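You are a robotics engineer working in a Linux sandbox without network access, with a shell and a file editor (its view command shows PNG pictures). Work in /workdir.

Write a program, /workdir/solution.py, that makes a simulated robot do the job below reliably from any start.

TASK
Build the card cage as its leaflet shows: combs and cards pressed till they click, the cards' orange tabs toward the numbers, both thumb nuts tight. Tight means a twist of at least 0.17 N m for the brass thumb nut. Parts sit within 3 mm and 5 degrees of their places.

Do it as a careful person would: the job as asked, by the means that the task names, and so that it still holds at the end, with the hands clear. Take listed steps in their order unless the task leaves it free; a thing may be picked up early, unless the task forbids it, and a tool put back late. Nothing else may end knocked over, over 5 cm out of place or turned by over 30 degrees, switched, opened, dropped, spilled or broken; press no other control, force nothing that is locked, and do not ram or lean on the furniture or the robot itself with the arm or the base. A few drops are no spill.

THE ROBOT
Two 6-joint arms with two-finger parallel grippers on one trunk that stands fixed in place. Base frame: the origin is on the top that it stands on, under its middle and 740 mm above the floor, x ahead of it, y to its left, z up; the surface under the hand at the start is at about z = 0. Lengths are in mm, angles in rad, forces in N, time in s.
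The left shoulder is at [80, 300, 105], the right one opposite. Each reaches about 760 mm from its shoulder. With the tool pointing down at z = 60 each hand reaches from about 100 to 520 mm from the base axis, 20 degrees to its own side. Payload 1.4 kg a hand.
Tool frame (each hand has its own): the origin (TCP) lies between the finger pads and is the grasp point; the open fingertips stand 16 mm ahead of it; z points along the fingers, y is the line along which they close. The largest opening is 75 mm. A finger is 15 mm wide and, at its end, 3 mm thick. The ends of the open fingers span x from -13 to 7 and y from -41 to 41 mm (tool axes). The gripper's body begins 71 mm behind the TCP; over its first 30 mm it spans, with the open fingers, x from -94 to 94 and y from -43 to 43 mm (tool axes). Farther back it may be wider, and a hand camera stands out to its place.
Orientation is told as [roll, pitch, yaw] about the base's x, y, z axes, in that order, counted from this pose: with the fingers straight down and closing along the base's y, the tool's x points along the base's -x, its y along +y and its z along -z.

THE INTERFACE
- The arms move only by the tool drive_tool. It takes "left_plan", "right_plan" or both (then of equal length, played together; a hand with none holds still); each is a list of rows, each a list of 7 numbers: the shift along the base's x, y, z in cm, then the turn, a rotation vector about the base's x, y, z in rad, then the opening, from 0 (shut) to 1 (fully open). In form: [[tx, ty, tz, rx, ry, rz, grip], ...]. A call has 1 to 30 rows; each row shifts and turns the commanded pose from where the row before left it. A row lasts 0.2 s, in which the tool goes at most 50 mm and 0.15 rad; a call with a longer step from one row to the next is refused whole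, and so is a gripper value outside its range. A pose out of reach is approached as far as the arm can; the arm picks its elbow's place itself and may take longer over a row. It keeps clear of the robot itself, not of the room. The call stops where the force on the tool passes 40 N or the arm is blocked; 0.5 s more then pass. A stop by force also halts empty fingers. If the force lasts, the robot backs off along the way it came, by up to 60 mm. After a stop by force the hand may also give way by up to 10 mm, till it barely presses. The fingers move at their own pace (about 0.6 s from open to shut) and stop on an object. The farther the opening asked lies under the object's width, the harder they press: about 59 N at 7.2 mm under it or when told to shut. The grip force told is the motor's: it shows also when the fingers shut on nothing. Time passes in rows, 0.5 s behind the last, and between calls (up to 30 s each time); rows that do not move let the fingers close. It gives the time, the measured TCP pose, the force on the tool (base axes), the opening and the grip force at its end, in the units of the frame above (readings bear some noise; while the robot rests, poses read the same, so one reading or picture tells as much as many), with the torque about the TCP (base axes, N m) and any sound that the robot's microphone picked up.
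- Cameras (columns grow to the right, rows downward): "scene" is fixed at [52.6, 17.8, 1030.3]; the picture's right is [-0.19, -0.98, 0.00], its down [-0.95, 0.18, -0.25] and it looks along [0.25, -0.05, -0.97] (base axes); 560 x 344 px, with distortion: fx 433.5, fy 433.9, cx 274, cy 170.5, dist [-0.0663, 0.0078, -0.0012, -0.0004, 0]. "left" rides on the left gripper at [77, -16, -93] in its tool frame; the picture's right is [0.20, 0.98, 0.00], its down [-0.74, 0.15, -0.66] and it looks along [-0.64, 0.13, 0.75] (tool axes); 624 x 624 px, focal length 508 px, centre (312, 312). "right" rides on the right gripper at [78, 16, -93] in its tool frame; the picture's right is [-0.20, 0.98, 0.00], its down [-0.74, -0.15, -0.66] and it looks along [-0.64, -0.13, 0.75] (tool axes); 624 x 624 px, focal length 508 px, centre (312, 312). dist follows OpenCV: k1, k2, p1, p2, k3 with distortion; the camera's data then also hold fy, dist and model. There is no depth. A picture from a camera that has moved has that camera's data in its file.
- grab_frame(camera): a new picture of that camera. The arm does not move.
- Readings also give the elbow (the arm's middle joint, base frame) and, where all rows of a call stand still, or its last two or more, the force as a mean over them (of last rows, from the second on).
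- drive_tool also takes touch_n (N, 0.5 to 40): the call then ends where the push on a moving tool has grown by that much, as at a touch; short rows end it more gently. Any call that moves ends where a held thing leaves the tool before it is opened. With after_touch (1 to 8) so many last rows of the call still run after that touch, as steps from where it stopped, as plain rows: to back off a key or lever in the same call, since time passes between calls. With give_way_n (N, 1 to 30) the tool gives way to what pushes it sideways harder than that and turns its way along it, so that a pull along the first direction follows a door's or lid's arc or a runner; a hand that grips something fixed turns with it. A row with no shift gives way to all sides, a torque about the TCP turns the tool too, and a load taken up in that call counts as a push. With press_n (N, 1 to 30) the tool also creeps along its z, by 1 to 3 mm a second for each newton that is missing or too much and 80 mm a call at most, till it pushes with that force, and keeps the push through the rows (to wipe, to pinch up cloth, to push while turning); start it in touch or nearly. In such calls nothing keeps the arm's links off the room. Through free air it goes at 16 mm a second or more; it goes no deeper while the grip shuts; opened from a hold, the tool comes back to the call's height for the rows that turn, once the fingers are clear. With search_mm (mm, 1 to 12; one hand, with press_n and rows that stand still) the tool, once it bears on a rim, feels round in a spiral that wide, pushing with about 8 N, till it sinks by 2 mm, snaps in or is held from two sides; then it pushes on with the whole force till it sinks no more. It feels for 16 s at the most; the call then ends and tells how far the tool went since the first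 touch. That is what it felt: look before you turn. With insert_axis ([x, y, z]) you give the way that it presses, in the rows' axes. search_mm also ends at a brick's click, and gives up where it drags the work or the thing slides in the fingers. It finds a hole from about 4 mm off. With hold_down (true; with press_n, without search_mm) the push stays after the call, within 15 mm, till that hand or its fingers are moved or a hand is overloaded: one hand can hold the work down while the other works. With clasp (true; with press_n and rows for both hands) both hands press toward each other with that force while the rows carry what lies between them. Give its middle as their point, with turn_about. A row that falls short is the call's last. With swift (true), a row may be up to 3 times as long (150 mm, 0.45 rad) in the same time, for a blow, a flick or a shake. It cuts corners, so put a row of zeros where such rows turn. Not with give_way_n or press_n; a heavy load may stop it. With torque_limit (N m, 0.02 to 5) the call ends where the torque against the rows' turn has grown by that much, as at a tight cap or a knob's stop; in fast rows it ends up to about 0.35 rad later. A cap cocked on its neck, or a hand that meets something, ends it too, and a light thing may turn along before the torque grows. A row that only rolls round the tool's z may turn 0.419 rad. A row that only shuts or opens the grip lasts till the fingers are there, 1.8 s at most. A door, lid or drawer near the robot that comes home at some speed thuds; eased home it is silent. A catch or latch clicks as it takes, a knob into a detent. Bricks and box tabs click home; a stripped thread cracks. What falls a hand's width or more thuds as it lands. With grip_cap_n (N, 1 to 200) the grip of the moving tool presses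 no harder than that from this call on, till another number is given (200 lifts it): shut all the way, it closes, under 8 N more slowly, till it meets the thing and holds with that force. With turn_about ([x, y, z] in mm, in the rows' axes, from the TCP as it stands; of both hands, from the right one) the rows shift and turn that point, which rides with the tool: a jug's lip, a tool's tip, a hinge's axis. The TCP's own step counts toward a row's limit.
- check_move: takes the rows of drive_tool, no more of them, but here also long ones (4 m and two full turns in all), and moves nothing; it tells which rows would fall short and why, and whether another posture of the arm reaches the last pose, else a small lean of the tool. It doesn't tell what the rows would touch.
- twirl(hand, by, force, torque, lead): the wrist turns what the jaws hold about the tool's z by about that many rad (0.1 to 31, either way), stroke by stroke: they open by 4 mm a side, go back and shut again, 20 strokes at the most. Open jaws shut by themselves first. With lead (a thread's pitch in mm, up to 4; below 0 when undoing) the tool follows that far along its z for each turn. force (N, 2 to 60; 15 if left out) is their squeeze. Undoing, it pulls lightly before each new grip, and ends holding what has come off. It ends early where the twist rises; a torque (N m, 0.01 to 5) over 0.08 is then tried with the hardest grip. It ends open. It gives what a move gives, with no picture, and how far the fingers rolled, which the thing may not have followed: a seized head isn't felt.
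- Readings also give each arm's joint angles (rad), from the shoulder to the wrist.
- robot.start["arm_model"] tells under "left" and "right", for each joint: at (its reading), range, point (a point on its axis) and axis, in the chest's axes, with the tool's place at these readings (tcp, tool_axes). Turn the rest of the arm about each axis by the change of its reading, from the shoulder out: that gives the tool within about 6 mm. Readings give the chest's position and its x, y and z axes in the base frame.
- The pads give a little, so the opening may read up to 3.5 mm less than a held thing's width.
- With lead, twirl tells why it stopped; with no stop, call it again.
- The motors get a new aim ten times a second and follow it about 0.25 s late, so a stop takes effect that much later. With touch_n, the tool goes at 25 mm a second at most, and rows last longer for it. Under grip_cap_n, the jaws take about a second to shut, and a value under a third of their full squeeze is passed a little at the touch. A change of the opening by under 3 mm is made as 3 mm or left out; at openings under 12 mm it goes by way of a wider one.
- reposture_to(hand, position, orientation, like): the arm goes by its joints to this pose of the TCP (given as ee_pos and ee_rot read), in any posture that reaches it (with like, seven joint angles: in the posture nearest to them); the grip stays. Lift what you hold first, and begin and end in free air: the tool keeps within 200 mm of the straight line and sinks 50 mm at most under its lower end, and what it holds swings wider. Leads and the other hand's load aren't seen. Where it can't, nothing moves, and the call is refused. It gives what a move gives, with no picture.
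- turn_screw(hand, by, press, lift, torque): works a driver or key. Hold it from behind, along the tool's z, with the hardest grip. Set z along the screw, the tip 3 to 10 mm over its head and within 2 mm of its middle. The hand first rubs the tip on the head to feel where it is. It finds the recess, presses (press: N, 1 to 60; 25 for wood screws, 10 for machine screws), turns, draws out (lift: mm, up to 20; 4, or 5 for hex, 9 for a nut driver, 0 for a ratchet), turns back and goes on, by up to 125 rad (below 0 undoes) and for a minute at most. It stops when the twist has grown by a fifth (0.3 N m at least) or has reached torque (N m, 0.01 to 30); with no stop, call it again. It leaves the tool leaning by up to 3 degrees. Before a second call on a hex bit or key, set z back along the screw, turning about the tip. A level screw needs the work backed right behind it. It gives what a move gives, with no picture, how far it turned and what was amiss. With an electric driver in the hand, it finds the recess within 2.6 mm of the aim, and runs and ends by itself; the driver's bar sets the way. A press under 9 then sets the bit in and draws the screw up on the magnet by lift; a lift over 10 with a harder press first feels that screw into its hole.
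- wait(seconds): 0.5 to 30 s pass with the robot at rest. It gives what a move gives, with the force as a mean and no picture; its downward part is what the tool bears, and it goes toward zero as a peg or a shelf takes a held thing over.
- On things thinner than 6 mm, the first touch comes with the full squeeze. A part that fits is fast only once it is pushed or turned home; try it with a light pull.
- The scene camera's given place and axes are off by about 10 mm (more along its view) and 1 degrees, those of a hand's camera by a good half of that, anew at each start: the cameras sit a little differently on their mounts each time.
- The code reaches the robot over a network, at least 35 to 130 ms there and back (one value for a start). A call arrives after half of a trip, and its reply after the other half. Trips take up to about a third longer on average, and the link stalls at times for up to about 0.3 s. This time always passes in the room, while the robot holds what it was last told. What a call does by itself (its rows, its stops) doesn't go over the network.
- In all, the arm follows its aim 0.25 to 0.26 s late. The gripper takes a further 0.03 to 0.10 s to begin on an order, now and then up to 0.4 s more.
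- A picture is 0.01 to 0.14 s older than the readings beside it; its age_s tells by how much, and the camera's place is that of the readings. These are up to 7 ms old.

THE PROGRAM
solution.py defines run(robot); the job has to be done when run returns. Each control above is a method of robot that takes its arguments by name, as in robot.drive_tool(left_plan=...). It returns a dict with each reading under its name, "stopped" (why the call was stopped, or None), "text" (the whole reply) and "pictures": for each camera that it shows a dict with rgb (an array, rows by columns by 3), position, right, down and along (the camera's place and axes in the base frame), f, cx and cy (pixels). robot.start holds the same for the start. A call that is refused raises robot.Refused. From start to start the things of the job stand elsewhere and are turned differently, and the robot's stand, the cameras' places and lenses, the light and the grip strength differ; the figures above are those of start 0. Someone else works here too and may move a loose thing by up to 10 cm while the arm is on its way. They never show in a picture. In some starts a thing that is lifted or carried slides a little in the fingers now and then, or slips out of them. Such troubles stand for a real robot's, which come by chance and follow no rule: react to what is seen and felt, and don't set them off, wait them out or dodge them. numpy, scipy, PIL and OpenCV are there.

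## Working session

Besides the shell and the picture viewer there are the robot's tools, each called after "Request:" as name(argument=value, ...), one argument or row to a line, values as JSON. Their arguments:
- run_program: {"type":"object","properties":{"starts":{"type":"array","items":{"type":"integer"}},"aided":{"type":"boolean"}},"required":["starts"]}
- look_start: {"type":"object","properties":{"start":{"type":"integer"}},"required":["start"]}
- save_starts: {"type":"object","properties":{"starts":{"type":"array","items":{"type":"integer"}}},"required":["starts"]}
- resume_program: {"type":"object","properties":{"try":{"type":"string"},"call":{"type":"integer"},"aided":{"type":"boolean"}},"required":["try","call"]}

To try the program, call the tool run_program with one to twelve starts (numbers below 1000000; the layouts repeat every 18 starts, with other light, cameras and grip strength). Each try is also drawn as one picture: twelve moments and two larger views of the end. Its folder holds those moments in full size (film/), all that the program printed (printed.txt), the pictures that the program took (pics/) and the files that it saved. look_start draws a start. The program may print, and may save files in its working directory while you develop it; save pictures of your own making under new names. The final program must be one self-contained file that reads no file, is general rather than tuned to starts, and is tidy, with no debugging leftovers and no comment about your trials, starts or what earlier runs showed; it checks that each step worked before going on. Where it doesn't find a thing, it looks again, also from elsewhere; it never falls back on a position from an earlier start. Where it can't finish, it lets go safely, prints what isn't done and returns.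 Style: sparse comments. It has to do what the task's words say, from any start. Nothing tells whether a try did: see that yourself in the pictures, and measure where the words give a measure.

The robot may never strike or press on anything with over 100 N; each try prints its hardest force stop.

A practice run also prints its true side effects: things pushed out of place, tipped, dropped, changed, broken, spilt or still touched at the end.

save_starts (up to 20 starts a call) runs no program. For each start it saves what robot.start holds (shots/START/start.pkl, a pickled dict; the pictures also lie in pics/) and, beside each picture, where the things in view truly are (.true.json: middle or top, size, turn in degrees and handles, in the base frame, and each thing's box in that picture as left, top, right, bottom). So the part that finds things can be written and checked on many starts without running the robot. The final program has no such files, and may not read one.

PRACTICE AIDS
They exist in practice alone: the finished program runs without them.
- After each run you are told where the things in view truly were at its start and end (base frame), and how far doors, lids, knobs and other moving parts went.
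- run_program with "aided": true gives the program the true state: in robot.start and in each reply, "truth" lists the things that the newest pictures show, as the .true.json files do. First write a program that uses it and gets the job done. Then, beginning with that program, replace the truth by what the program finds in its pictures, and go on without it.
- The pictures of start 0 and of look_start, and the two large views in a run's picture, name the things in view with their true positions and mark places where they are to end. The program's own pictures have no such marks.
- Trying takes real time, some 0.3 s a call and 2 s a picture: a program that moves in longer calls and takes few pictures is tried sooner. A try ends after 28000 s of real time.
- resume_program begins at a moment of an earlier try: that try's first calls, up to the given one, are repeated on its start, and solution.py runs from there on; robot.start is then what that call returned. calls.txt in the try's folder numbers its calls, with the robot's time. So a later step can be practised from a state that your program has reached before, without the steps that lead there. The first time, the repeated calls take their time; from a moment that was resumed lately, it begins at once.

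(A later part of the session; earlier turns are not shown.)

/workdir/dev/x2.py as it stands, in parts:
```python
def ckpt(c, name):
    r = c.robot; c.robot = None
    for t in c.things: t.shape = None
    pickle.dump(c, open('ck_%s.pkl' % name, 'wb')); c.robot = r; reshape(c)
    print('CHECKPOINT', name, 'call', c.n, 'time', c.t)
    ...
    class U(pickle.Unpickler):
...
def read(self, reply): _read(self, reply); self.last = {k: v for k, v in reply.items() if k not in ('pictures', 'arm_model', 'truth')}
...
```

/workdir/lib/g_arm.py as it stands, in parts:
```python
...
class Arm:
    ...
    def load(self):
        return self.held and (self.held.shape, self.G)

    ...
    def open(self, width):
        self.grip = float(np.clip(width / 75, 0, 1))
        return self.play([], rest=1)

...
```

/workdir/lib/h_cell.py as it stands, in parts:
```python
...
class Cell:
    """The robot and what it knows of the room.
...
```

```bash
cd /workdir && cat lib/h_cell.py lib/i_grasp.py dev/log.py dev/x0.py dev/x2.py dev/x1.py dev/sh.py dev/dv.py
```

```text
# ---------------------------------------------------------------- the work cell

def block(x, y, z):
    V = box(x, y, z)
    return T(p=V.mean(0)), np.ptp(V, axis=0) / 2


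class Cell:
    """The robot and what it knows of the room.

    The state holds the cage's offset from where it was first seen and, for each arm, the offsets of its
    joints, its base and its camera. Every good picture of the cage refines it.
    """

    def __init__(self, robot):
        self.robot, self.things, self.cage, self.anchor = robot, [], None, None
        arm = np.r_[np.full(6, .03), 8, 8, 3, np.full(3, .6), np.full(3, .003)]
        self.state, self.cov = np.zeros(36), np.diag(np.r_[25, 25, .3, .001, .001, .06, arm, arm] ** 2)
        self.arms = [Arm(self, side, slice(6 + 15 * k, 21 + 15 * k)) for k, side in enumerate(SIGN)]
        self.furniture = [block((-900, 1200), (-1500, 1500), (-100, 0)), block((-90, 42), (-48, 48), (0, 40)),
                          block((-70, 15), (-28, 28), (0, 900)), block((740, 900), (-1500, 1500), (0, 1500))]
        self.furniture += [block((15, 105), (y - 45, y + 45), (0, 70)) for y in (300, -300)]

    def boxes(self, ignore=()):
        return self.furniture + [(thing.M @ M, half) for thing in self.things if thing not in ignore
                                 for M, half in thing.shape.bulk]

    def scenery(self, *ignore):
        return [(thing.shape, thing.M) for thing in self.things if thing not in ignore]

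    def place_cage(self, M):
        self.cage.M = M
        for thing in self.things:
            if thing.done:
                thing.M = M @ thing.seat

    def sight_cage(self, arm, view):
        """Fits the cage in an arm's newest view, refines the state and moves the view's camera to match."""
        def seen(state):
            return gap(view.C @ inv(arm.camera(arm.q, state)) @ nudge(self.anchor, state[:6]), expected)

        expected = nudge(self.anchor, self.state[:6])
        self.place_cage(expected)
        H = np.array([seen(self.state + 1e-4 * e) / 1e-4 for e in np.eye(36)]).T
        S = H @ self.cov @ H.T + spread(.7, .003)
        others, doubt = self.scenery(self.cage), np.sqrt(S.diagonal()[:3].sum())
        if doubt > 4:
            starts = [slid(expected, CAGE, view, s) for s in shifts(CAGE, expected, view, others, int(min(80, doubt * 4)), 4)]
            starts += [M @ T(p=[0, y, 0]) for M in starts[:1] for y in (PITCH, -PITCH)]
            fit = max((Fit(CAGE, expected, S, [view], others, (16, 9, 5, 3), M) for M in starts), key=lambda fit: fit.found)
        else:
            fit = Fit(CAGE, expected, S, [view], others, (9, 5, 3))
        d = gap(fit.M, expected)
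        if fit.share < .6 or fit.found < (180 if doubt > 4 else 50) or d @ np.linalg.solve(S, d) > 40:
            return None
        gain = self.cov @ H.T @ np.linalg.inv(S)
        self.state, self.cov = self.state + gain @ d, self.cov - gain @ (S - fit.cov) @ gain.T
        shift = arm.camera(arm.q) @ inv(view.C)
        view.C, view.covers[:3] = shift @ view.C, hand_covers(arm.tool, arm.width)
        self.place_cage(shift @ fit.M)
        if arm.held:
            arm.held.M = arm.tool @ inv(arm.G)
        return fit

    def viewpoint(self, arm, points, distance, ignore=(), prefer=lambda C: 0):
        """A free posture from which an arm's camera sees most of some points, or None."""
        target, aim = points.mean(0), Rx(-.26)
        options = []
        for turn, steep, roll, far in itertools.product(np.arange(0, 6.28, .393), (.55, .8, 1.05, 1.3), np.arange(-3, 4) * .45, (1, 1.3, 1.7)):
            R = Rz(turn) @ Ry(steep) @ [[0, 0, 1], [1, 0, 0], [0, 1, 0]] @ Rz(roll)
            C = T(R @ aim, target - R[:, 2] * distance * far)
            q = arm.solve(C @ inv(arm.mount))
            if leeway(q) > .06:
                options.append((prefer(C) + far - 1 + .5 * abs(steep - 1) + .12 * norm(q - arm.q), q, C))
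        best, scenery = (np.inf, None), self.scenery(arm.held, *ignore)
        for cost, q, C in sorted(options, key=lambda option: option[0]):
            if cost > best[0]:
                break
            if arm.clearance([q], load=arm.load)[0] > 25:
                local = at(inv(C), points)
                far, _ = cast(scenery + hand_covers(arm.pose(q), arm.width), C[:3, 3], unit(points - C[:3, 3]))
                shown = (np.abs(local[:, :2]).max(1) < .58 * local[:, 2]) & (far > norm(local) - 3)
                best = min(best, (cost + 4 * (1 - shown.mean()), q), key=lambda option: option[0])
        return best[1]


# ---------------------------------------------------------------- grasps

X, Y = np.eye(3)[:2]


class Grasp:
    """The tool's pose in a part's frame: `point` lies `depth` ahead of the TCP, with the tool pitched about it."""

    def __init__(self, point, closing, approach, pitch, depth, width, cost=0.):
        R = np.array([np.cross(closing, approach), closing, approach]).T @ Ry(pitch)
        self.G = T(R, point - depth * R[:, 2] - 6.5 * abs(np.sin(pitch)) * approach * (depth > 15))
        self.width, self.cost = width, cost + 2 * (pitch + .2) ** 2


class Kind:
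    """What parts of one kind share: their like turns, grasps, the heights that free them from their stand
    and from their seat, and the points that have to meet the cage."""

    def __init__(self, turns, grasps, lift, entry, points):
        self.turns = [T(Rz(2 * PI * k / turns)) for k in range(turns)]
        self.grasps, self.lift, self.entry, self.points = grasps, lift, entry, np.array(points, float)


PITCHES = (-.2, -.35, -.05, -.5, .12, -.65, .3, -.8)
KINDS = {
    'comb': Kind(2, [Grasp(np.array([0, y, 15.]), X, -UP, a, 16, 12, abs(y) / 30) for a in PITCHES for y in (0, 14, -14, 42, -42)],
                 25, 11, [[0, PIN_Y, 0], [0, -PIN_Y, 0]]),
    'card': Kind(1, [Grasp(np.array([x, 0, 45.]), s * Y, -UP, a, 16, 1.6, abs(x + 2) / 20)
                     for a in PITCHES for x in (-2, -14, 12) for s in (1, -1)], 28, 33, [[-40, 0, 7], [40, 0, 7]]),
    'pillar': Kind(24, [Grasp(np.array([0, 0, z]), Y, -UP, a, 8, 15, cost) for a in (-.5, -.7, -.9, -1.1)
                        for z, cost in ((42, 0), (52, .1), (30, .2))], 45, STUD_TOP, [[0, 0, 0]]),
    'bar': Kind(2, [Grasp(np.array([0, y, 1.2]), X, -UP, a, 16, 20, abs(y) / 30) for a in PITCHES for y in (0, 20, -20, 45, -45)],
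                25, 18, [[0, STUD_Y, 0], [0, -STUD_Y, 0]]),
    'nut': Kind(24, [Grasp(np.array([0, 0, 2.5]), Y, -UP, a, 16, 24.8) for a in PITCHES], 25, 10, [[0, 0, 0]]),
}


def about(tool, M, mm, rad):
    """The spread of a part's pose M, given along and about a tool's axes."""
    R = tool[:3, :3]
    A = np.block([[R, np.cross(R.T, M[:3, 3] - tool[:3, 3]).T], [np.zeros((3, 3)), R]])
    return A @ spread(np.array(mm), np.array(rad)) @ A.T


def back(tool, by):
    return moved(tool, -by * tool[:3, 2])



import pickle, time
LOG = []
_call, _look = Arm.call, Arm.look
def call(self, control, **kw):
    r = _call(self, control, **kw)
    self.cell.truth = r.get('truth') or getattr(self.cell, 'truth', None)
    self.cell.n = getattr(self.cell, 'n', 0) + 1
    self.cell.t = r['time']
    extra = [l for l in r['text'].split('\n') if l and not l.startswith(('left', 'right', 'time', 'chest'))]
    if extra or r['stopped']: print('   [%d] %s %s %s' % (self.cell.n, self.side, control, r['stopped']), extra)
    return r
def look(self):
    grab = self.cell.robot.grab_frame
    got = {}
    class R:
        def __getattr__(s, k): return getattr(robot, k)
        def grab_frame(s, **kw):
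            got['r'] = grab(**kw); return got['r']
    robot = self.cell.robot; self.cell.robot = R()
    try: v = _look(self)
    finally: self.cell.robot = robot
    self.cell.n = getattr(self.cell, 'n', 0) + 1
    self.cell.truth = got['r'].get('truth') or getattr(self.cell, 'truth', None)
    pic = dict(got['r']['pictures'][self.side]); pic['rgb'] = cv2.imencode('.png', pic['rgb'])[1]
    LOG.append(dict(side=self.side, pic=pic, view=v, n=self.cell.n, tool=self.tool, width=self.width, white=self.white.copy(), truth=got['r'].get('truth'),
                    held=self.held and self.held.name, things=[(t.name, t.M.copy(), t.done) for t in self.cell.things], other=(self.other.tool, self.other.width)))
    for e in LOG[:-1]:
        if 'view' in e: e['C'] = e.pop('view').C
    v.index = len(LOG) - 1
    return v
Arm.call, Arm.look = call, look
def save_log():
    for e in LOG:
        if 'view' in e: e['C'] = e.pop('view').C
    pickle.dump(LOG, open('log.pkl', 'wb'))
np.set_printoptions(precision=2, suppress=True, linewidth=200)
def dd(A, B): return gap(A, B) * [1, 1, 1, 57.3, 57.3, 57.3]
def tru(cell, *words):
    for t in cell.truth or []:
        if any(w in t['name'] for w in words): print('      truth', t['name'], t['centre'], t['yaw'], t['tilt'], {k: v for k, v in t.items() if k not in ('name', 'centre', 'size', 'yaw', 'tilt', 'box', 'foot_top_z')})

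COL = {'power': 'red', 'processor': 'black', 'memory': 'green', 'video': 'blue', 'sound': 'yellow', 'port': 'white'}
def setup(robot, K=(418, -110), leaf=(583, -101, -3)):
    c = Cell(robot)
    c.anchor = T(p=[*K, BOARD]); c.cage = Thing('cage', CAGE, c.anchor); c.things.append(c.cage)
    c.things.append(Thing('leaflet', LEAFLET, T(Rz(np.radians(leaf[2])), [leaf[0], leaf[1], 0])))
    c.cov[:2, :2] = np.eye(2) * .01; c.cov[5, 5] = 1e-8
    for t in robot.start['truth']:
        w = t['name'].split(); M = T(Rz(np.radians(t['yaw'] + 90)), [*t['centre'][:2], t['foot_top_z'][0]])
        if w[-1] == 'card': c.things += [Thing(COL[w[0]], CARD[COL[w[0]]], M, 'card'), Thing('holder', HOLDER, M)]; c.things[-2].stand = c.things[-1]
        if w[-1] == 'pillar': c.things += [Thing('pillar', PILLAR, M, 'pillar'), Thing('peg', PEG, M)]; c.things[-2].stand = c.things[-1]
        if w[-1] == 'comb': c.things.append(Thing('comb', COMB, M, 'comb'))
        if w[-1] == 'bar': c.things.append(Thing('bar', BAR, M, 'bar'))
        if w[0] == 'brass': c.things.append(Thing('nut', NUT, M, 'nut'))
    return c
def calibrate(c):
    pts = at(c.cage.M, box((-50, 0, 50), (-110, -55, 0, 55, 110), [13]))
    for arm in c.arms[::-1]:
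        s = SIGN[arm.side]
        arm.move(arm.solve(T(Ry(.1) @ DOWN, [220, 270 * s, 120])))
        v = arm.look(); w = np.median(v.rgb[:200].reshape(-1, 3), 0) * arm.white; arm.white = w / w.mean() * 120
        p = dict(LOG[-1]['pic']); p['rgb'] = cv2.imdecode(p['rgb'], 1)
        print(arm.side, arm.white, arm.find_mount([p, c.robot.start['pictures'][arm.side]]), dd(arm.mount, arm.told_mount))
        seen = []
        for k in range(5):
            t0 = time.process_time()
            q = c.viewpoint(arm, pts, 240, prefer=lambda C: sum(1.5 * max(0, 1 - norm(gap(C, D)[3:]) / .8) for D in seen))
            t1 = time.process_time(); arm.move(q); v = arm.look(); seen.append(v.C); t2 = time.process_time()
            f = c.sight_cage(arm, v)
            print(k, q, f and (f.found, f.count, dd(c.cage.M, c.anchor)), '%.1f %.1f %.1f' % (t1 - t0, t2 - t1, time.process_time() - t2))
        x = c.state[arm.errors]; print(x[:6] * 57.3, x[6:12], x[12:] * 57.3)
        park(arm)
def park(arm): arm.move(np.array([.25 * SIGN[arm.side], -.35, .35, 1.1, 0, 0]))
def ckpt(c, name):
    r = c.robot; c.robot = None
    for t in c.things: t.shape = None
    pickle.dump(c, open('ck_%s.pkl' % name, 'wb')); c.robot = r; reshape(c)
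    print('CHECKPOINT', name, 'call', c.n, 'time', c.t)
def reshape(c):
    for t in c.things: t.shape = CARD.get(t.name) or globals()[t.name.upper()]
def resume(robot, path):
    import sys
    class U(pickle.Unpickler):
        def find_class(s, m, n): return globals()[n] if n in ('Cell', 'Arm', 'Thing') else super().find_class(m, n)
    c = U(open('/workdir/runs/' + path, 'rb')).load(); c.robot = robot; reshape(c)
    return c
def reach(arm, poses):
    qs = [arm.solve(M) for M in poses]; lw = min(map(leeway, qs))
    return (qs, .03 / (lw + .02) + .15 * qs[0][5] ** 2 + .3 * qs[0][4] ** 2) if lw > .03 else (None, np.inf)
def plan(c, part, seat, arms=None, grasps=None):
    kind = KINDS[part.kind]; opts = []
    for arm in arms or c.arms:
        for g in grasps or kind.grasps:
            picks, places = [], []
            for S in kind.turns:
                M = part.M @ S @ g.G; qs, cost = reach(arm, [M, back(M, 45), moved(M, kind.lift * UP)])
                if qs: picks.append((cost, S, qs))
                M = c.cage.M @ seat @ S @ g.G; qs, cost = reach(arm, [M, moved(M, (kind.entry + 12) * UP), back(M, 35)])
                if qs: places.append((cost, S, qs))
            opts += [(g.cost + a[0] * .5 + b[0], arm, g, a, b) for a in picks for b in places]
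    for cost, arm, g, a, b in sorted(opts, key=lambda o: o[0]):
        cl = arm.clearance(b[2], g.width + 12).min()
        if cl < 2.5: continue
        for extra in (24, 14, 8):
            cp = arm.clearance(a[2][:2], g.width + extra).min()
            if cp > 1.0:
                print('plan', part.name, arm.side, 'cost %.2f' % cost, g.G[:3, 3], g.G[:3, 2], 'clear', cl, cp, extra, a[2][0], b[2][0])
                return arm, g, a[1], b[1], g.width + extra
def see(c, arm, part, cov=None):
    v = arm.look(); k = c.sight_cage(arm, v)
    f = Fit(part.shape, part.M, spread([4, 4, 1.5], [.01, .01, .04]) if cov is None else cov, [v], c.scenery(part))
    print('  see', v.index, 'cage', k and (int(k.found), k.count), part.name, f.found, f.count, dd(f.M, part.M), 'sd', np.sqrt(f.cov.diagonal()) * [1, 1, 1, 57, 57, 57])
    return v, f
def st(arm, tag): 
    o = arm.last; print('  ', tag, 't', o['time'], 'w', arm.width, 'F', o[arm.side + '_contact_force'], 'T', o[arm.side + '_wrist_torque'], 'gf', o[arm.side + '_gripper_force'])
_read = Arm.read
def read(self, reply): _read(self, reply); self.last = {k: v for k, v in reply.items() if k not in ('pictures', 'arm_model', 'truth')}
Arm.read = read
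def pick(c, arm, part, g, S, width):
    kind = KINDS[part.kind]
    arm.grip = width / 75; arm.move(arm.solve(back(part.M @ S @ g.G, 45)))
    part.M = see(c, arm, part)[1].M; M = part.M @ S @ g.G
    arm.glide(back(M, 22)); arm.settle(back(M, 22))
    f = see(c, arm, part, spread([2, 2, 1], [.005, .005, .02]))[1]; part.M = f.M; M = part.M @ S @ g.G
    arm.glide(back(M, 2), 6); arm.settle(M); print('  at grasp', dd(arm.tool, M)); st(arm, 'before')
    arm.open(0); st(arm, 'shut'); print('  at grasp', dd(arm.tool, M))
    part.M = part.M @ S; arm.G = inv(part.M) @ arm.tool; arm.held = part
    arm.glide(moved(arm.tool, kind.lift * UP), 5); st(arm, 'lifted')
    inhand(c, arm)
def inhand(c, arm, wide=1):
    part = arm.held
    v, f = see(c, arm, part, about(arm.tool, part.M, np.array([1.5, 1, 1.5]) * wide, np.array([.015, .03, .015]) * wide))
    arm.G = inv(f.M) @ arm.tool; part.M = f.M; print('    part in tool', inv(arm.G)[:3, 3], 'tool in part', arm.G[:3, 3], arm.G[:3, 1], arm.G[:3, 2]); return f
def err(c, arm, goal):
    P = KINDS[arm.held.kind].points
    return (at(inv(c.cage.M @ goal) @ arm.held.M, P) - P).ravel()
def hover(c, arm, goal, h):
    kind = KINDS[arm.held.kind]
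    aim = lambda: c.cage.M @ T(p=[0, 0, h]) @ goal @ arm.G
    arm.glide(aim(), 5); arm.settle(aim(), .5, at(inv(arm.G), kind.points), 6); print('  hover', h, err(c, arm, goal))
def down(arm, axis): return (-UP).tolist()
def press(c, arm, goal, n, rows=8, **kw):
    r = arm.play([], rest=rows, press_n=n, insert_axis=[0, 0, -1.], **kw); st(arm, 'press %s %s' % (n, kw)); print('    err', err(c, arm, goal)); return r
def run(robot):
    try:
        c = setup(robot); calibrate(c); ckpt(c, 'cal')
        part = [t for t in c.things if t.kind == 'comb'][0]; seat = T(p=[PIN_X, 0, 0])
        arm, g, S1, S2, w = plan(c, part, seat)
        pick(c, arm, part, g, S1, w); goal = seat @ S2
        arm.move(arm.solve(c.cage.M @ T(p=[0, 0, 40]) @ goal @ arm.G)); inhand(c, arm)
        hover(c, arm, goal, 16); inhand(c, arm, .5); hover(c, arm, goal, 13); inhand(c, arm, .5); tru(c, 'comb'); ckpt(c, 'hover')
        arm.glide(c.cage.M @ T(p=[0, 0, -3]) @ goal @ arm.G, 2, touch_n=4); st(arm, 'touch'); print(err(c, arm, goal)); inhand(c, arm, .5); tru(c, 'comb')
        for n in (8, 16, 24, 30):
            press(c, arm, goal, n); tru(c, 'comb')
        inhand(c, arm); tru(c, 'comb')
        arm.held = None; arm.open(30); arm.glide(back(arm.tool, 40)); see(c, arm, part); tru(c, 'comb'); ckpt(c, 'end')
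    finally: save_log()
"python3 dev/sh.py RUN cols size idx... : pictures with the believed outlines"
exec(open('/workdir/dev/dv.py').read())
def shape_of(name):
    if name in CARD: return CARD[name]
    return globals().get(name.upper())
def view_of(e):
    p=dict(e['pic']); p['rgb']=cv2.imdecode(p['rgb'],1)
    return View(p,e['C'],e['white'],hand_covers(e['tool'],e['width'])+hand_covers(*e['other']) if e['side']!='scene' else [])
def things_of(e): return [(shape_of(n),M) for n,M,_ in e['things'] if shape_of(n)]
def overlay(e,on=True,scale=2):
    v=view_of(e); im=cv2.resize(cv2.imdecode(e['pic']['rgb'],1)[:,:,::-1].copy(),None,fx=scale,fy=scale,interpolation=cv2.INTER_CUBIC)
    th=things_of(e)
    if on:
      for k,(s,M) in enumerate(th):
        i=outline(v,s,M,th[:k]+th[k+1:])[0]
        for u in v.project(at(M,s.P[i])): cv2.circle(im,tuple(np.rint((u+.5)*scale-.5).astype(int)),1,(255,0,255),-1)
    return np.ascontiguousarray(im[::-1,::-1]) if e['side']!='scene' else im
def log(run): return pickle.load(open(glob.glob(f'/workdir/runs/{run}*/log.pkl')[0],'rb'))
if __name__=='__main__':
    L=log(sys.argv[1]); idx=[int(x) for x in sys.argv[4:]] or range(len(L))
    tile([overlay(L[i],not os.environ.get('RAW')) for i in idx],int(sys.argv[2]),int(sys.argv[3]),labels=[f"{i%len(L)} n{L[i]['n']}" for i in idx])
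import pickle,sys,time,glob,os,json
def load(upto='z'):
    src=''.join(open(f).read() for f in sorted(glob.glob('/workdir/lib/*.py')) if os.path.basename(f)[0]<=upto)
    return src
def bind(shape):
    out=[]
    for P,t in zip(shape.P,shape.tangent):
        found=None
        for k,(V,_) in enumerate(shape.solids):
            d=V-P; al=d@t; on=np.nonzero(np.linalg.norm(d-al[:,None]*t,axis=1)<1e-4)[0]
            lo=[j for j in on if al[j]<0]; hi=[j for j in on if al[j]>0]
            if lo and hi: found=(k,lo[0],hi[0],-al[lo[0]]/(al[hi[0]]-al[lo[0]])); break
        out.append(found)
    return out
def refine(make,g,free,items,rounds=3,reach=(6,3),step=3.):
    "make(g)->(solids,marks); items: list of [M,M0,cov,views,others]"
    g=np.array(g,float)
    for it in range(rounds):
        sh=Shape(*make(g),step=step); bd=bind(sh); key={tuple(p):k for k,p in enumerate(sh.P)}
        def pts(g):
            S,K=make(g); return np.array([K[n][:3] if n<len(K) else S[b[0]][0][b[1]]*(1-b[3])+S[b[0]][0][b[2]]*b[3] for n,b in enumerate(bd)])
        dP=[(pts(g+np.eye(len(g))[j]*.01)-sh.P)/.01 for j in free]
        H=np.eye(len(free))*1e-1; b=np.zeros(len(free)); allr=[]; sh_=[]
        for item in items:
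            f=Fit(sh,item[1],item[2],item[3],item[4],reach=reach,start=item[0]); item[0]=M=f.M; item[5:]=[f]; sh_.append(f.share)
            Js=[];rs=[]
            for view in item[3]:
                if id(view) not in f.trace: continue
                V,N,r,w,P=f.trace[id(view)]; idx=[key[tuple(p)] for p in P]; X=at(M,P)
                G=np.stack([((view.project(X+.1*e)-view.project(X))*N).sum(1)*10 for e in np.eye(3)],1)
                J=np.hstack([G,np.cross(X-M[:3,3],G),np.stack([(d[idx]@M[:3,:3].T*G).sum(1) for d in dP],1)])
                Js.append(J*np.sqrt(w)[:,None]); rs.append(r*np.sqrt(w)); allr+=list(r[w>.5])
            if not Js: continue
            J=np.vstack(Js); r=np.concatenate(rs); A=J.T@J; c=J.T@r
            W=np.linalg.inv(item[2])*2.4; K=np.linalg.inv(A[:6,:6]+W); c[:6]-=W@gap(M,item[1])
            H+=A[6:,6:]-A[6:,:6]@K@A[:6,6:]; b+=c[6:]-A[6:,:6]@K@c[:6]
        g[free]+=np.linalg.solve(H,b); print(it,g,len(allr),np.std(allr).round(3),np.mean(sh_).round(2))
    print('sd',np.sqrt(np.diag(np.linalg.inv(H)))*.5)
    return g
def draw(view,fits,flip=True,scale=2):
    im=np.clip(view.rgb[:,:,::-1]*120,0,255).astype(np.uint8); im=cv2.resize(im,None,fx=scale,fy=scale)
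    for f in fits:
        if id(view) in f.trace:
            V,N,r,w,P=f.trace[id(view)]
            for v,k in zip(V,w): cv2.circle(im,tuple(np.rint((v+.5)*scale-.5).astype(int)),scale//2+1,(0,255,255) if k>.5 else (255,0,255),-1)
    return np.ascontiguousarray(im[::-1,::-1]) if flip else im
def tile(ims,cols,size,out='/workdir/tmp/a.png',labels=None):
    R=[]
    for k,im in enumerate(ims):
        h,w=im.shape[:2]; f=size/max(h,w)
        im=cv2.resize(im,(round(w*f),round(h*f)),interpolation=cv2.INTER_AREA if f<1 else cv2.INTER_CUBIC)
        im=cv2.copyMakeBorder(im,0,size-im.shape[0],0,size-im.shape[1],0)
        if labels is not None: cv2.putText(im,str(labels[k]),(4,20),0,0.6,(0,255,255),2)
        R.append(im)
    while len(R)%cols: R.append(np.zeros_like(R[0]))
    cv2.imwrite(out,np.vstack([np.hstack(R[k:k+cols]) for k in range(0,len(R),cols)]))
exec(load(os.environ.get('UPTO','z')))
np.set_printoptions(precision=2,suppress=True,linewidth=200)
```

```bash
cd /workdir && python3 - <<'E'
s=open('dev/x2.py').read()
s=s.replace("def ckpt(c, name):\n","def ckpt(c, name):\n    import sys, types\n    m = sys.modules.setdefault(Cell.__module__, types.ModuleType('m')); m.Cell, m.Arm, m.Thing, m.Grasp = Cell, Arm, Thing, Grasp\n")
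s=s.replace("if n in ('Cell', 'Arm', 'Thing')","if n in ('Cell', 'Arm', 'Thing', 'Grasp')")
s=s.replace("c = U(open('/workdir/runs/' + path, 'rb')).load()","import glob; run, name = path.split('/')\n    c = U(open(glob.glob('/workdir/runs/%s*/ck_%s.pkl' % (run, name))[0], 'rb')).load()")
open('dev/x2.py','w').write(s)
E
./mk dev/log.py dev/x0.py dev/x2.py dev/x1.py; ls runs/008_start0; cat runs/008_start0/printed.txt | tail -30
```

```text
calls.txt
ck_cal.pkl
film
film.png
log.pkl
pics
printed.txt
solution.py
right [120.06 121.13 118.81] True [ 0.61 -0.52  1.67 -0.88  0.23 -0.24]
0 [ 0.16 -0.02  0.37  0.8   0.49 -0.37] (np.int64(355), 454, array([ 0.27, -0.06,  0.2 ,  0.01,  0.04,  0.01])) 0.2 0.1 0.2
1 [ 0.64  0.37 -0.22  1.31 -0.27  0.8 ] (np.int64(426), 452, array([-0.44,  0.07,  0.57,  0.1 ,  0.09,  0.04])) 0.3 0.1 0.2
2 [-0.15  0.23  0.02  1.38  0.78  0.02] (np.int64(401), 475, array([-0.77, -0.05, -0.21,  0.1 ,  0.08, -0.07])) 0.3 0.1 0.0
3 [ 0.75  0.02  0.03  1.29 -0.3  -0.28] (np.int64(422), 444, array([ 0.31, -0.26,  0.34,  0.12,  0.14,  0.07])) 0.3 0.1 0.0
4 [ 0.91  0.27  0.09  1.11 -0.58 -0.98] (np.int64(359), 389, array([0.05, 0.37, 0.69, 0.09, 0.14, 0.09])) 0.2 0.1 0.0
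[-0.19  0.37 -0.83 -2.44 -0.76  0.64] [-14.58   1.85   0.04  -0.45   1.02   0.04] [-0.06 -0.09 -0.18]
left [124.11 119.65 116.25] True [ 1.63 -5.63 -7.41 -0.22  0.33  0.48]
0 [-0.81  0.61 -0.51  1.07 -0.03 -0.61] (np.int64(435), 473, array([-0.  , -0.  ,  0.06,  0.05,  0.06, -0.02])) 0.2 0.1 0.2
1 [-0.88  0.64 -0.83  1.45  0.03  0.13] (np.int64(450), 461, array([-0.01,  0.38,  0.2 ,  0.04,  0.01, -0.06])) 0.2 0.1 0.0
2 [-0.92  0.48 -0.53  1.25  0.15  1.7 ] (np.int64(383), 420, array([ 0.04,  0.36,  0.22,  0.03,  0.03, -0.11])) 0.2 0.1 0.0
3 [-0.84  0.26 -0.51  1.43  0.07  0.94] (np.int64(398), 421, array([ 0.13,  1.25,  0.12,  0.05, -0.01,  0.14])) 0.2 0.1 0.0
4 [-0.42  0.48 -0.24  1.06 -0.74  0.16] (np.int64(375), 407, array([ 0.12, -0.26, -0.11, -0.13,  0.08,  0.21])) 0.2 0.1 0.0
[ 0.42  0.19  0.35 -1.46 -0.35 -1.03] [-7.53  0.19  1.27 -0.41  0.3  -0.11] [-0.09 -0.12 -0.05]
Traceback (most recent call last):
  File "solution.py", line 983, in run
    c = setup(robot); calibrate(c); ckpt(c, 'cal')
                                    ~~~~^^^^^^^^^^
  File "solution.py", line 914, in ckpt
    pickle.dump(c, open('ck_%s.pkl' % name, 'wb')); c.robot = r; reshape(c)
    ~~~~~~~~~~~^^^^^^^^^^^^^^^^^^^^^^^^^^^^^^^^^^^
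_pickle.PicklingError: Can't pickle <class '<run_path>.Cell'>: import of module '<run_path>' failed
```

Request:
run_program(
  starts=[0],
  aided=true,
)

```text
start 0: the program ran to its end; ended at 90 s after 67 calls; force stops 0; side effects: none; picture: runs/009_start0/film.png
truly, at the start (base frame, mm): spacer pillar middle [303.0, -270.0, 38.0], turned -90.0 degrees; spacer pillar middle [303.0, -325.0, 38.0], turned -90.0 degrees; locking bar middle [217.0, -104.0, 13.0], turned -90.0 degrees; guide comb middle [302.0, -95.0, 18.0], turned -85.0 degrees; guide comb middle [262.0, -112.0, 18.0], turned -90.0 degrees; power card middle [418.0, -391.0, 37.0], turned -90.0 degrees; processor card middle [418.0, 79.0, 37.0], turned -90.0 degrees; memory card middle [418.0, 169.0, 37.0], turned -90.0 degrees; memory card middle [418.0, -301.0, 37.0], turned -90.0 degrees; video card middle [288.0, 89.0, 37.0], turned -90.0 degrees; sound card middle [418.0, 124.0, 37.0], turned -90.0 degrees; port card middle [418.0, -346.0, 37.0], turned -90.0 degrees; brass thumb nut middle [240.0, -363.0, 7.0], turned 34.0 degrees; brass thumb nut middle [137.0, -63.0, 7.0], turned 86.0 degrees; scrap tray middle [398.0, 315.0, 11.0], turned -90.0 degrees; cooling fan middle [374.0, 530.0, 62.0], turned -90.0 degrees
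truly, at the end (base frame, mm): spacer pillar middle [303.0, -270.0, 38.0], turned -90.0 degrees; spacer pillar middle [303.0, -325.0, 38.0], turned -90.0 degrees; locking bar middle [217.0, -104.0, 13.0], turned -90.0 degrees; guide comb middle [459.0, -110.0, 30.0], turned -90.0 degrees; guide comb middle [262.0, -112.0, 18.0], turned -90.0 degrees; power card middle [418.0, -391.0, 37.0], turned -90.0 degrees; processor card middle [418.0, 79.0, 37.0], turned -90.0 degrees; memory card middle [418.0, 169.0, 37.0], turned -90.0 degrees; memory card middle [418.0, -301.0, 37.0], turned -90.0 degrees; video card middle [288.0, 89.0, 37.0], turned -90.0 degrees; sound card middle [418.0, 124.0, 37.0], turned -90.0 degrees; port card middle [418.0, -346.0, 37.0], turned -90.0 degrees; brass thumb nut middle [137.0, -63.0, 7.0], turned 86.0 degrees; leaflet middle [583.0, -101.0, 133.0], turned -93.0 degrees; scrap tray middle [398.0, 315.0, 11.0], turned -90.0 degrees; cooling fan middle [374.0, 530.0, 62.0], turned -90.0 degrees
  truth guide comb [462.0, -110.0, 45.0] -90.0 0 {}
      truth guide comb [262.0, -112.0, 18.0] -90.0 0 {}
CHECKPOINT hover call 57 time 75.5
   [58] right drive_tool stopped in row 9 (right hand): the force on the tool changed by as much as was asked; the commanded pose now lies on the row's line, as far along as the tool got ["stopped in row 9 (right hand): the force on the tool changed by as much as was asked; the commanded pose now lies on the row's line, as far along as the tool got"]
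   touch t 78.0 w 11.5 F [-0.8, -0.9, -0.7] T [0.0, -0.05, -0.02] gf 59.0
[ 1.44 -0.06  0.48  1.29 -0.06  1.67]
  see 18 cage (122, 184) comb 68 80 [ 0.06  0.21 -0.03  0.15 -0.07 -0.01] sd [0.12 0.61 0.51 0.55 0.23 0.17]
    part in tool [ 1.82  1.22 32.2 ] tool in part [-1.25  4.35 31.96] [ 1. -0.  0.] [ 0.   -0.19 -0.98]
      truth guide comb [459.0, -110.0, 31.0] -90.0 0 {}
      truth guide comb [262.0, -112.0, 18.0] -90.0 0 {}
   press 8 {} t 80.3 w 11.5 F [2.0, -0.3, 8.8] T [-0.26, 0.29, -0.06] gf 59.2
    err [ 1.35  0.96 -1.28  0.68  0.97  0.61]
      truth guide comb [459.0, -110.0, 31.0] -90.0 0 {}
      truth guide comb [262.0, -112.0, 18.0] -90.0 0 {}
   [61] right drive_tool None ['heard: snap']
   press 16 {} t 82.5 w 11.5 F [1.2, 0.8, 15.6] T [-0.05, 0.32, 0.03] gf 59.1
    err [ 1.4   0.41 -3.44  1.02  0.42 -1.35]
      truth guide comb [459.0, -110.0, 30.0] -90.0 0 {}
      truth guide comb [262.0, -112.0, 18.0] -90.0 0 {}
   press 24 {} t 84.6 w 11.5 F [-0.2, 0.3, 23.2] T [-0.05, 0.45, -0.02] gf 59.4
    err [ 1.22  1.16 -4.97  0.9   1.18 -2.49]
      truth guide comb [459.0, -110.0, 30.0] -90.0 0 {}
      truth guide comb [262.0, -112.0, 18.0] -90.0 0 {}
   press 30 {} t 86.8 w 11.5 F [-0.4, -0.6, 27.8] T [-0.17, 0.59, 0.04] gf 58.6
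    err [ 3.63  1.29 -8.43  3.01  1.3  -6.32]
      truth guide comb [459.0, -110.0, 30.0] -90.0 0 {}
      truth guide comb [262.0, -112.0, 18.0] -90.0 0 {}
  see 19 cage None comb 41 76 [-1.42 -0.12  1.09 -0.19  1.37 -0.18] sd [0.2  1.34 0.99 0.96 0.57 0.27]
    part in tool [ 1.73  2.64 31.1 ] tool in part [-1.94  4.33 30.9 ] [ 1.   -0.   -0.02] [-0.02 -0.19 -0.98]
      truth guide comb [459.0, -110.0, 30.0] -90.0 0 {}
      truth guide comb [262.0, -112.0, 18.0] -90.0 0 {}
  see 20 cage None comb 45 71 [ 4.22 -3.26  0.93  0.43  0.32  0.33] sd [0.4  1.56 1.05 0.44 0.52 0.14]
      truth guide comb [459.0, -110.0, 30.0] -90.0 0 {}
      truth guide comb [262.0, -112.0, 18.0] -90.0 0 {}
CHECKPOINT end call 67 time 89.6
```

```bash
cd /workdir && sed -n 14,60p runs/009_start0/printed.txt | cut -c1-250; python3 dev/sh.py 009 3 520 12 13 14 15 16 17 18 19 20
```

```text
[ 0.42  0.02  0.66 -1.62 -0.39 -1.06] [-7.11 -0.17  1.59 -0.4   0.36 -0.1 ] [-0.11 -0.1  -0.06]
CHECKPOINT cal call 26 time 44.9
plan comb right cost 0.49 [ 0.    3.18 31.97] [ 0.   -0.2  -0.98] clear 3.4823072199551564 8.91744165960348 24 [ 0.69  0.24  0.35  0.92  0.18 -0.97] [ 0.45  0.74 -0.45  1.25  0.19 -1.14]
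  see 12 cage (167, 171) comb 126 134 [ 0.   -0.22  0.58  0.19  0.26  0.52] sd [0.09 0.77 0.86 0.33 0.27 0.09]
  see 13 cage (119, 124) comb 132 141 [ 0.72 -0.54 -0.24  0.02 -0.01 -0.19] sd [0.07 0.52 0.53 0.21 0.19 0.06]
  at grasp [ 0.11  0.2  -0.68 -0.07  0.09 -0.23]
   before t 57.0 w 36.0 F [1.2, 0.5, 0.0] T [-0.02, 0.0, -0.04] gf 0.1
   shut t 58.0 w 11.5 F [0.7, 0.6, 0.7] T [0.0, 0.04, -0.03] gf 59.3
  at grasp [-0.01  0.32 -0.28 -0.18  0.03 -0.13]
   lifted t 59.8 w 11.5 F [0.3, 0.4, -1.9] T [-0.01, 0.0, 0.01] gf 58.8
  see 14 cage (146, 151) comb 71 81 [-1.48  0.83 -0.42 -0.04 -0.03  0.08] sd [0.18 0.96 0.81 0.75 0.39 0.23]
    part in tool [ 2.54  1.4  32.25] tool in part [-1.42  3.85 32.11] [ 1. -0.  0.] [ 0.   -0.2  -0.98]
  see 15 cage (153, 232) comb 50 81 [0.06 0.36 0.16 0.1  0.05 0.06] sd [0.16 1.05 1.   0.9  0.43 0.24]
    part in tool [ 2.15  1.34 32.16] tool in part [-1.33  4.16 31.96] [ 1. -0.  0.] [-0.   -0.19 -0.98]
  hover 16 [-0.26  0.01 15.75  0.16  0.01 16.42]
  see 16 cage (134, 216) comb 62 81 [0.03 0.04 0.07 0.04 0.04 0.02] sd [0.12 0.62 0.51 0.57 0.24 0.17]
    part in tool [ 2.1   1.31 32.1 ] tool in part [-1.28  4.18 31.89] [ 1.   -0.01 -0.  ] [-0.   -0.19 -0.98]
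  hover 13 [-0.97 -0.47 15.1  -0.83 -0.47 14.97]
  see 17 cage (137, 218) comb 56 81 [ 0.03  0.08 -0.02  0.06 -0.04 -0.01] sd [0.12 0.63 0.5  0.59 0.26 0.17]
    part in tool [ 2.02  1.28 32.13] tool in part [-1.27  4.22 31.92] [ 1.   -0.01  0.  ] [-0.   -0.19 -0.98]
      truth guide comb [462.0, -110.0, 45.0] -90.0 0 {}
      truth guide comb [262.0, -112.0, 18.0] -90.0 0 {}
CHECKPOINT hover call 57 time 75.5
   [58] right drive_tool stopped in row 9 (right hand): the force on the tool changed by as much as was asked; the commanded pose now lies on the row's line, as far along as the tool got ["stopped in row 9 (right hand): the force on the tool changed 
   touch t 78.0 w 11.5 F [-0.8, -0.9, -0.7] T [0.0, -0.05, -0.02] gf 59.0
[ 1.44 -0.06  0.48  1.29 -0.06  1.67]
  see 18 cage (122, 184) comb 68 80 [ 0.06  0.21 -0.03  0.15 -0.07 -0.01] sd [0.12 0.61 0.51 0.55 0.23 0.17]
    part in tool [ 1.82  1.22 32.2 ] tool in part [-1.25  4.35 31.96] [ 1. -0.  0.] [ 0.   -0.19 -0.98]
      truth guide comb [459.0, -110.0, 31.0] -90.0 0 {}
      truth guide comb [262.0, -112.0, 18.0] -90.0 0 {}
   press 8 {} t 80.3 w 11.5 F [2.0, -0.3, 8.8] T [-0.26, 0.29, -0.06] gf 59.2
    err [ 1.35  0.96 -1.28  0.68  0.97  0.61]
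      truth guide comb [459.0, -110.0, 31.0] -90.0 0 {}
      truth guide comb [262.0, -112.0, 18.0] -90.0 0 {}
   [61] right drive_tool None ['heard: snap']
   press 16 {} t 82.5 w 11.5 F [1.2, 0.8, 15.6] T [-0.05, 0.32, 0.03] gf 59.1
    err [ 1.4   0.41 -3.44  1.02  0.42 -1.35]
      truth guide comb [459.0, -110.0, 30.0] -90.0 0 {}
      truth guide comb [262.0, -112.0, 18.0] -90.0 0 {}
   press 24 {} t 84.6 w 11.5 F [-0.2, 0.3, 23.2] T [-0.05, 0.45, -0.02] gf 59.4
    err [ 1.22  1.16 -4.97  0.9   1.18 -2.49]
      truth guide comb [459.0, -110.0, 30.0] -90.0 0 {}
      truth guide comb [262.0, -112.0, 18.0] -90.0 0 {}
   press 30 {} t 86.8 w 11.5 F [-0.4, -0.6, 27.8] T [-0.17, 0.59, 0.04] gf 58.6
    err [ 3.63  1.29 -8.43  3.01  1.3  -6.32]
      truth guide comb [459.0, -110.0, 30.0] -90.0 0 {}
      truth guide comb [262.0, -112.0, 18.0] -90.0 0 {}
```

View /workdir/tmp/a.png

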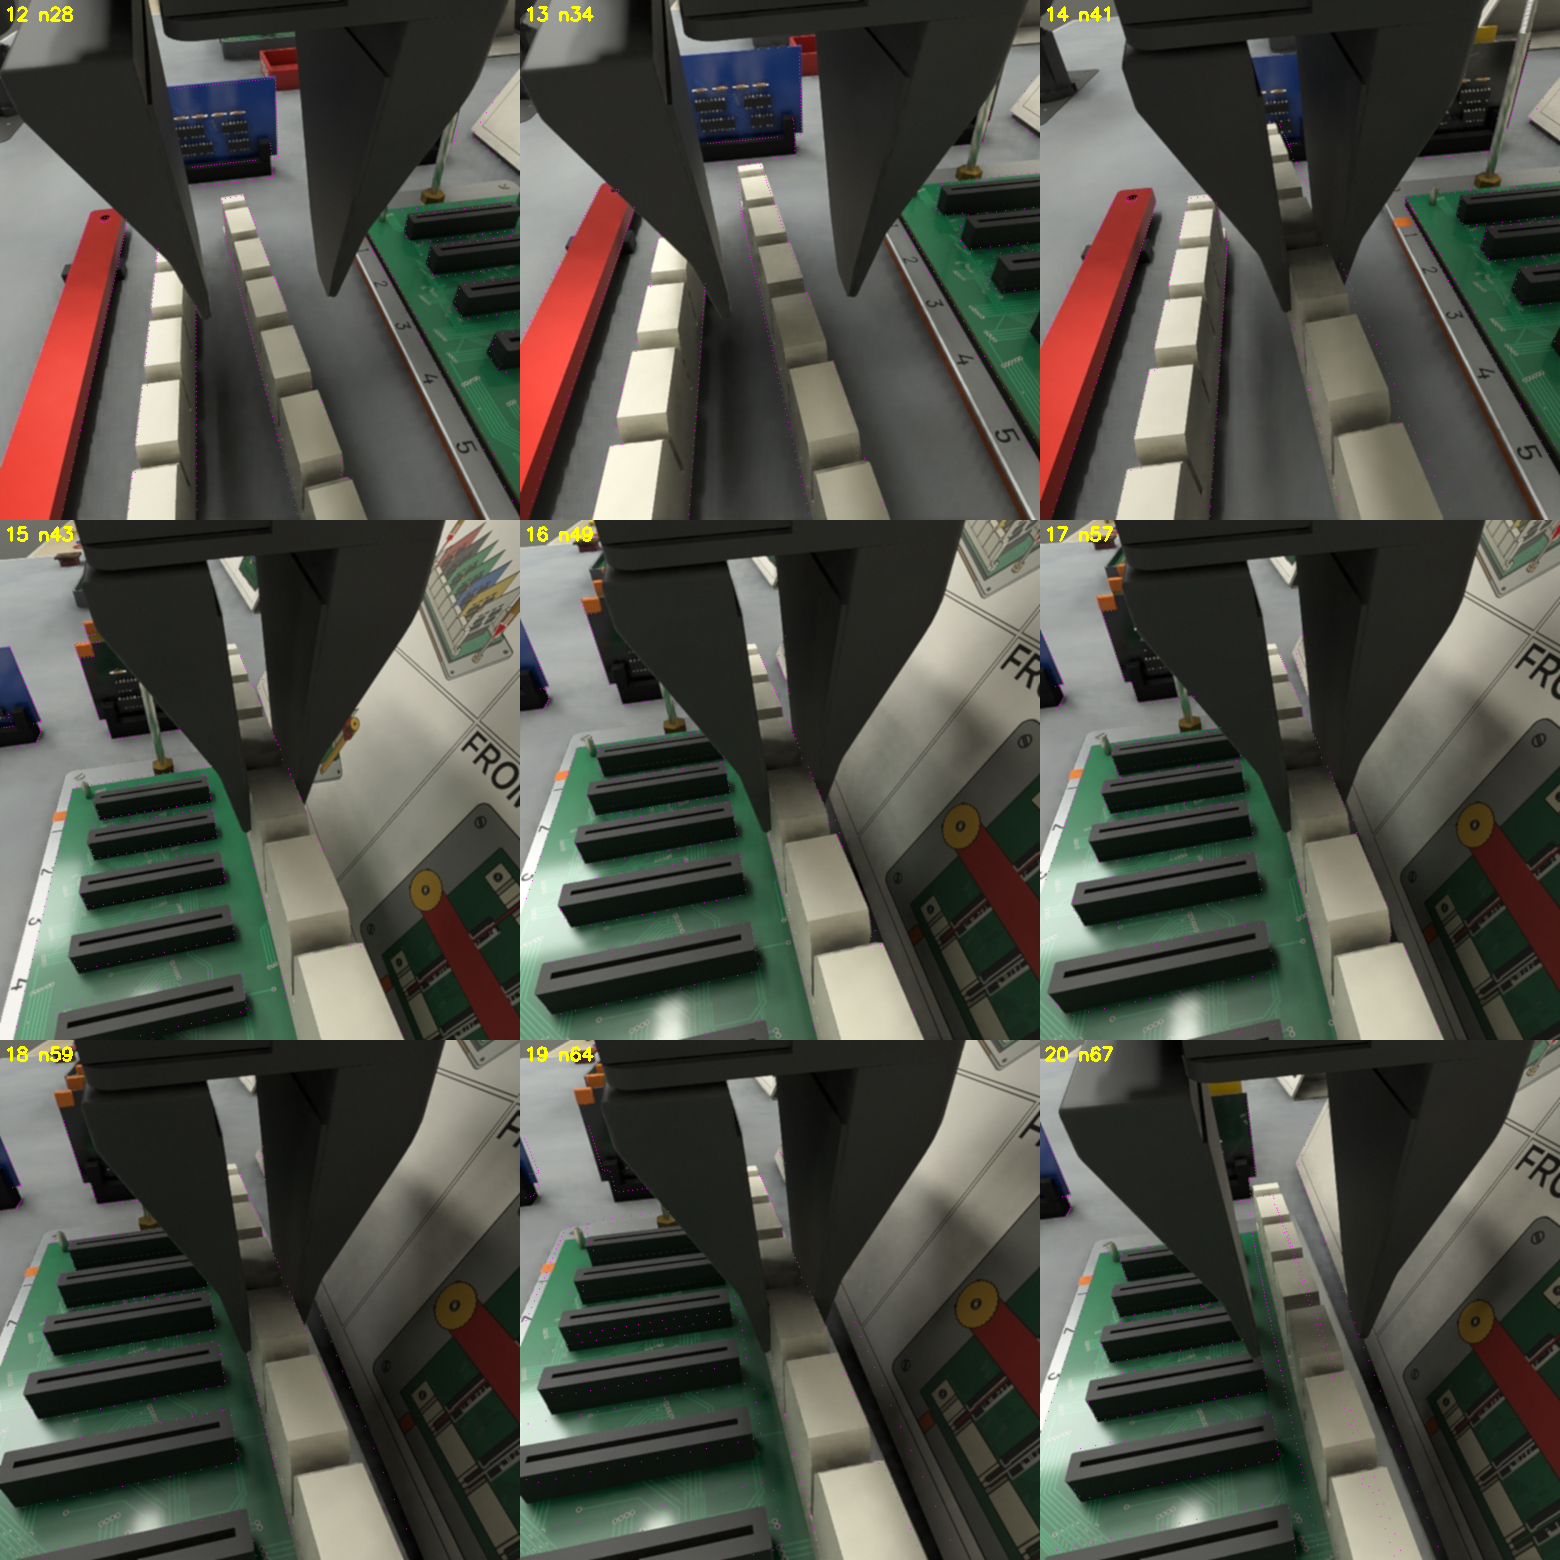

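```bash
cd /workdir && python3 dev/sh.py 009 1 1248 17; cat runs/009_start0/calls.txt | sed -n 40,70p | cut -c1-220
```

```text
40 59.8 s drive_tool
41 59.8 s grab_frame
42 65.2 s drive_tool
43 65.3 s grab_frame
44 67.1 s drive_tool
45 67.9 s drive_tool
46 68.6 s drive_tool
47 69.4 s drive_tool
48 70.1 s drive_tool
49 70.2 s grab_frame
50 71.0 s drive_tool
51 71.7 s drive_tool
52 72.5 s drive_tool
53 73.2 s drive_tool
54 74.0 s drive_tool
55 74.7 s drive_tool
56 75.5 s drive_tool
57 75.5 s grab_frame
58 78.0 s drive_tool
59 78.1 s grab_frame
60 80.3 s drive_tool
61 82.5 s drive_tool
62 84.6 s drive_tool
63 86.8 s drive_tool
64 86.8 s grab_frame
65 87.8 s drive_tool
66 89.6 s drive_tool
67 89.6 s grab_frame
```

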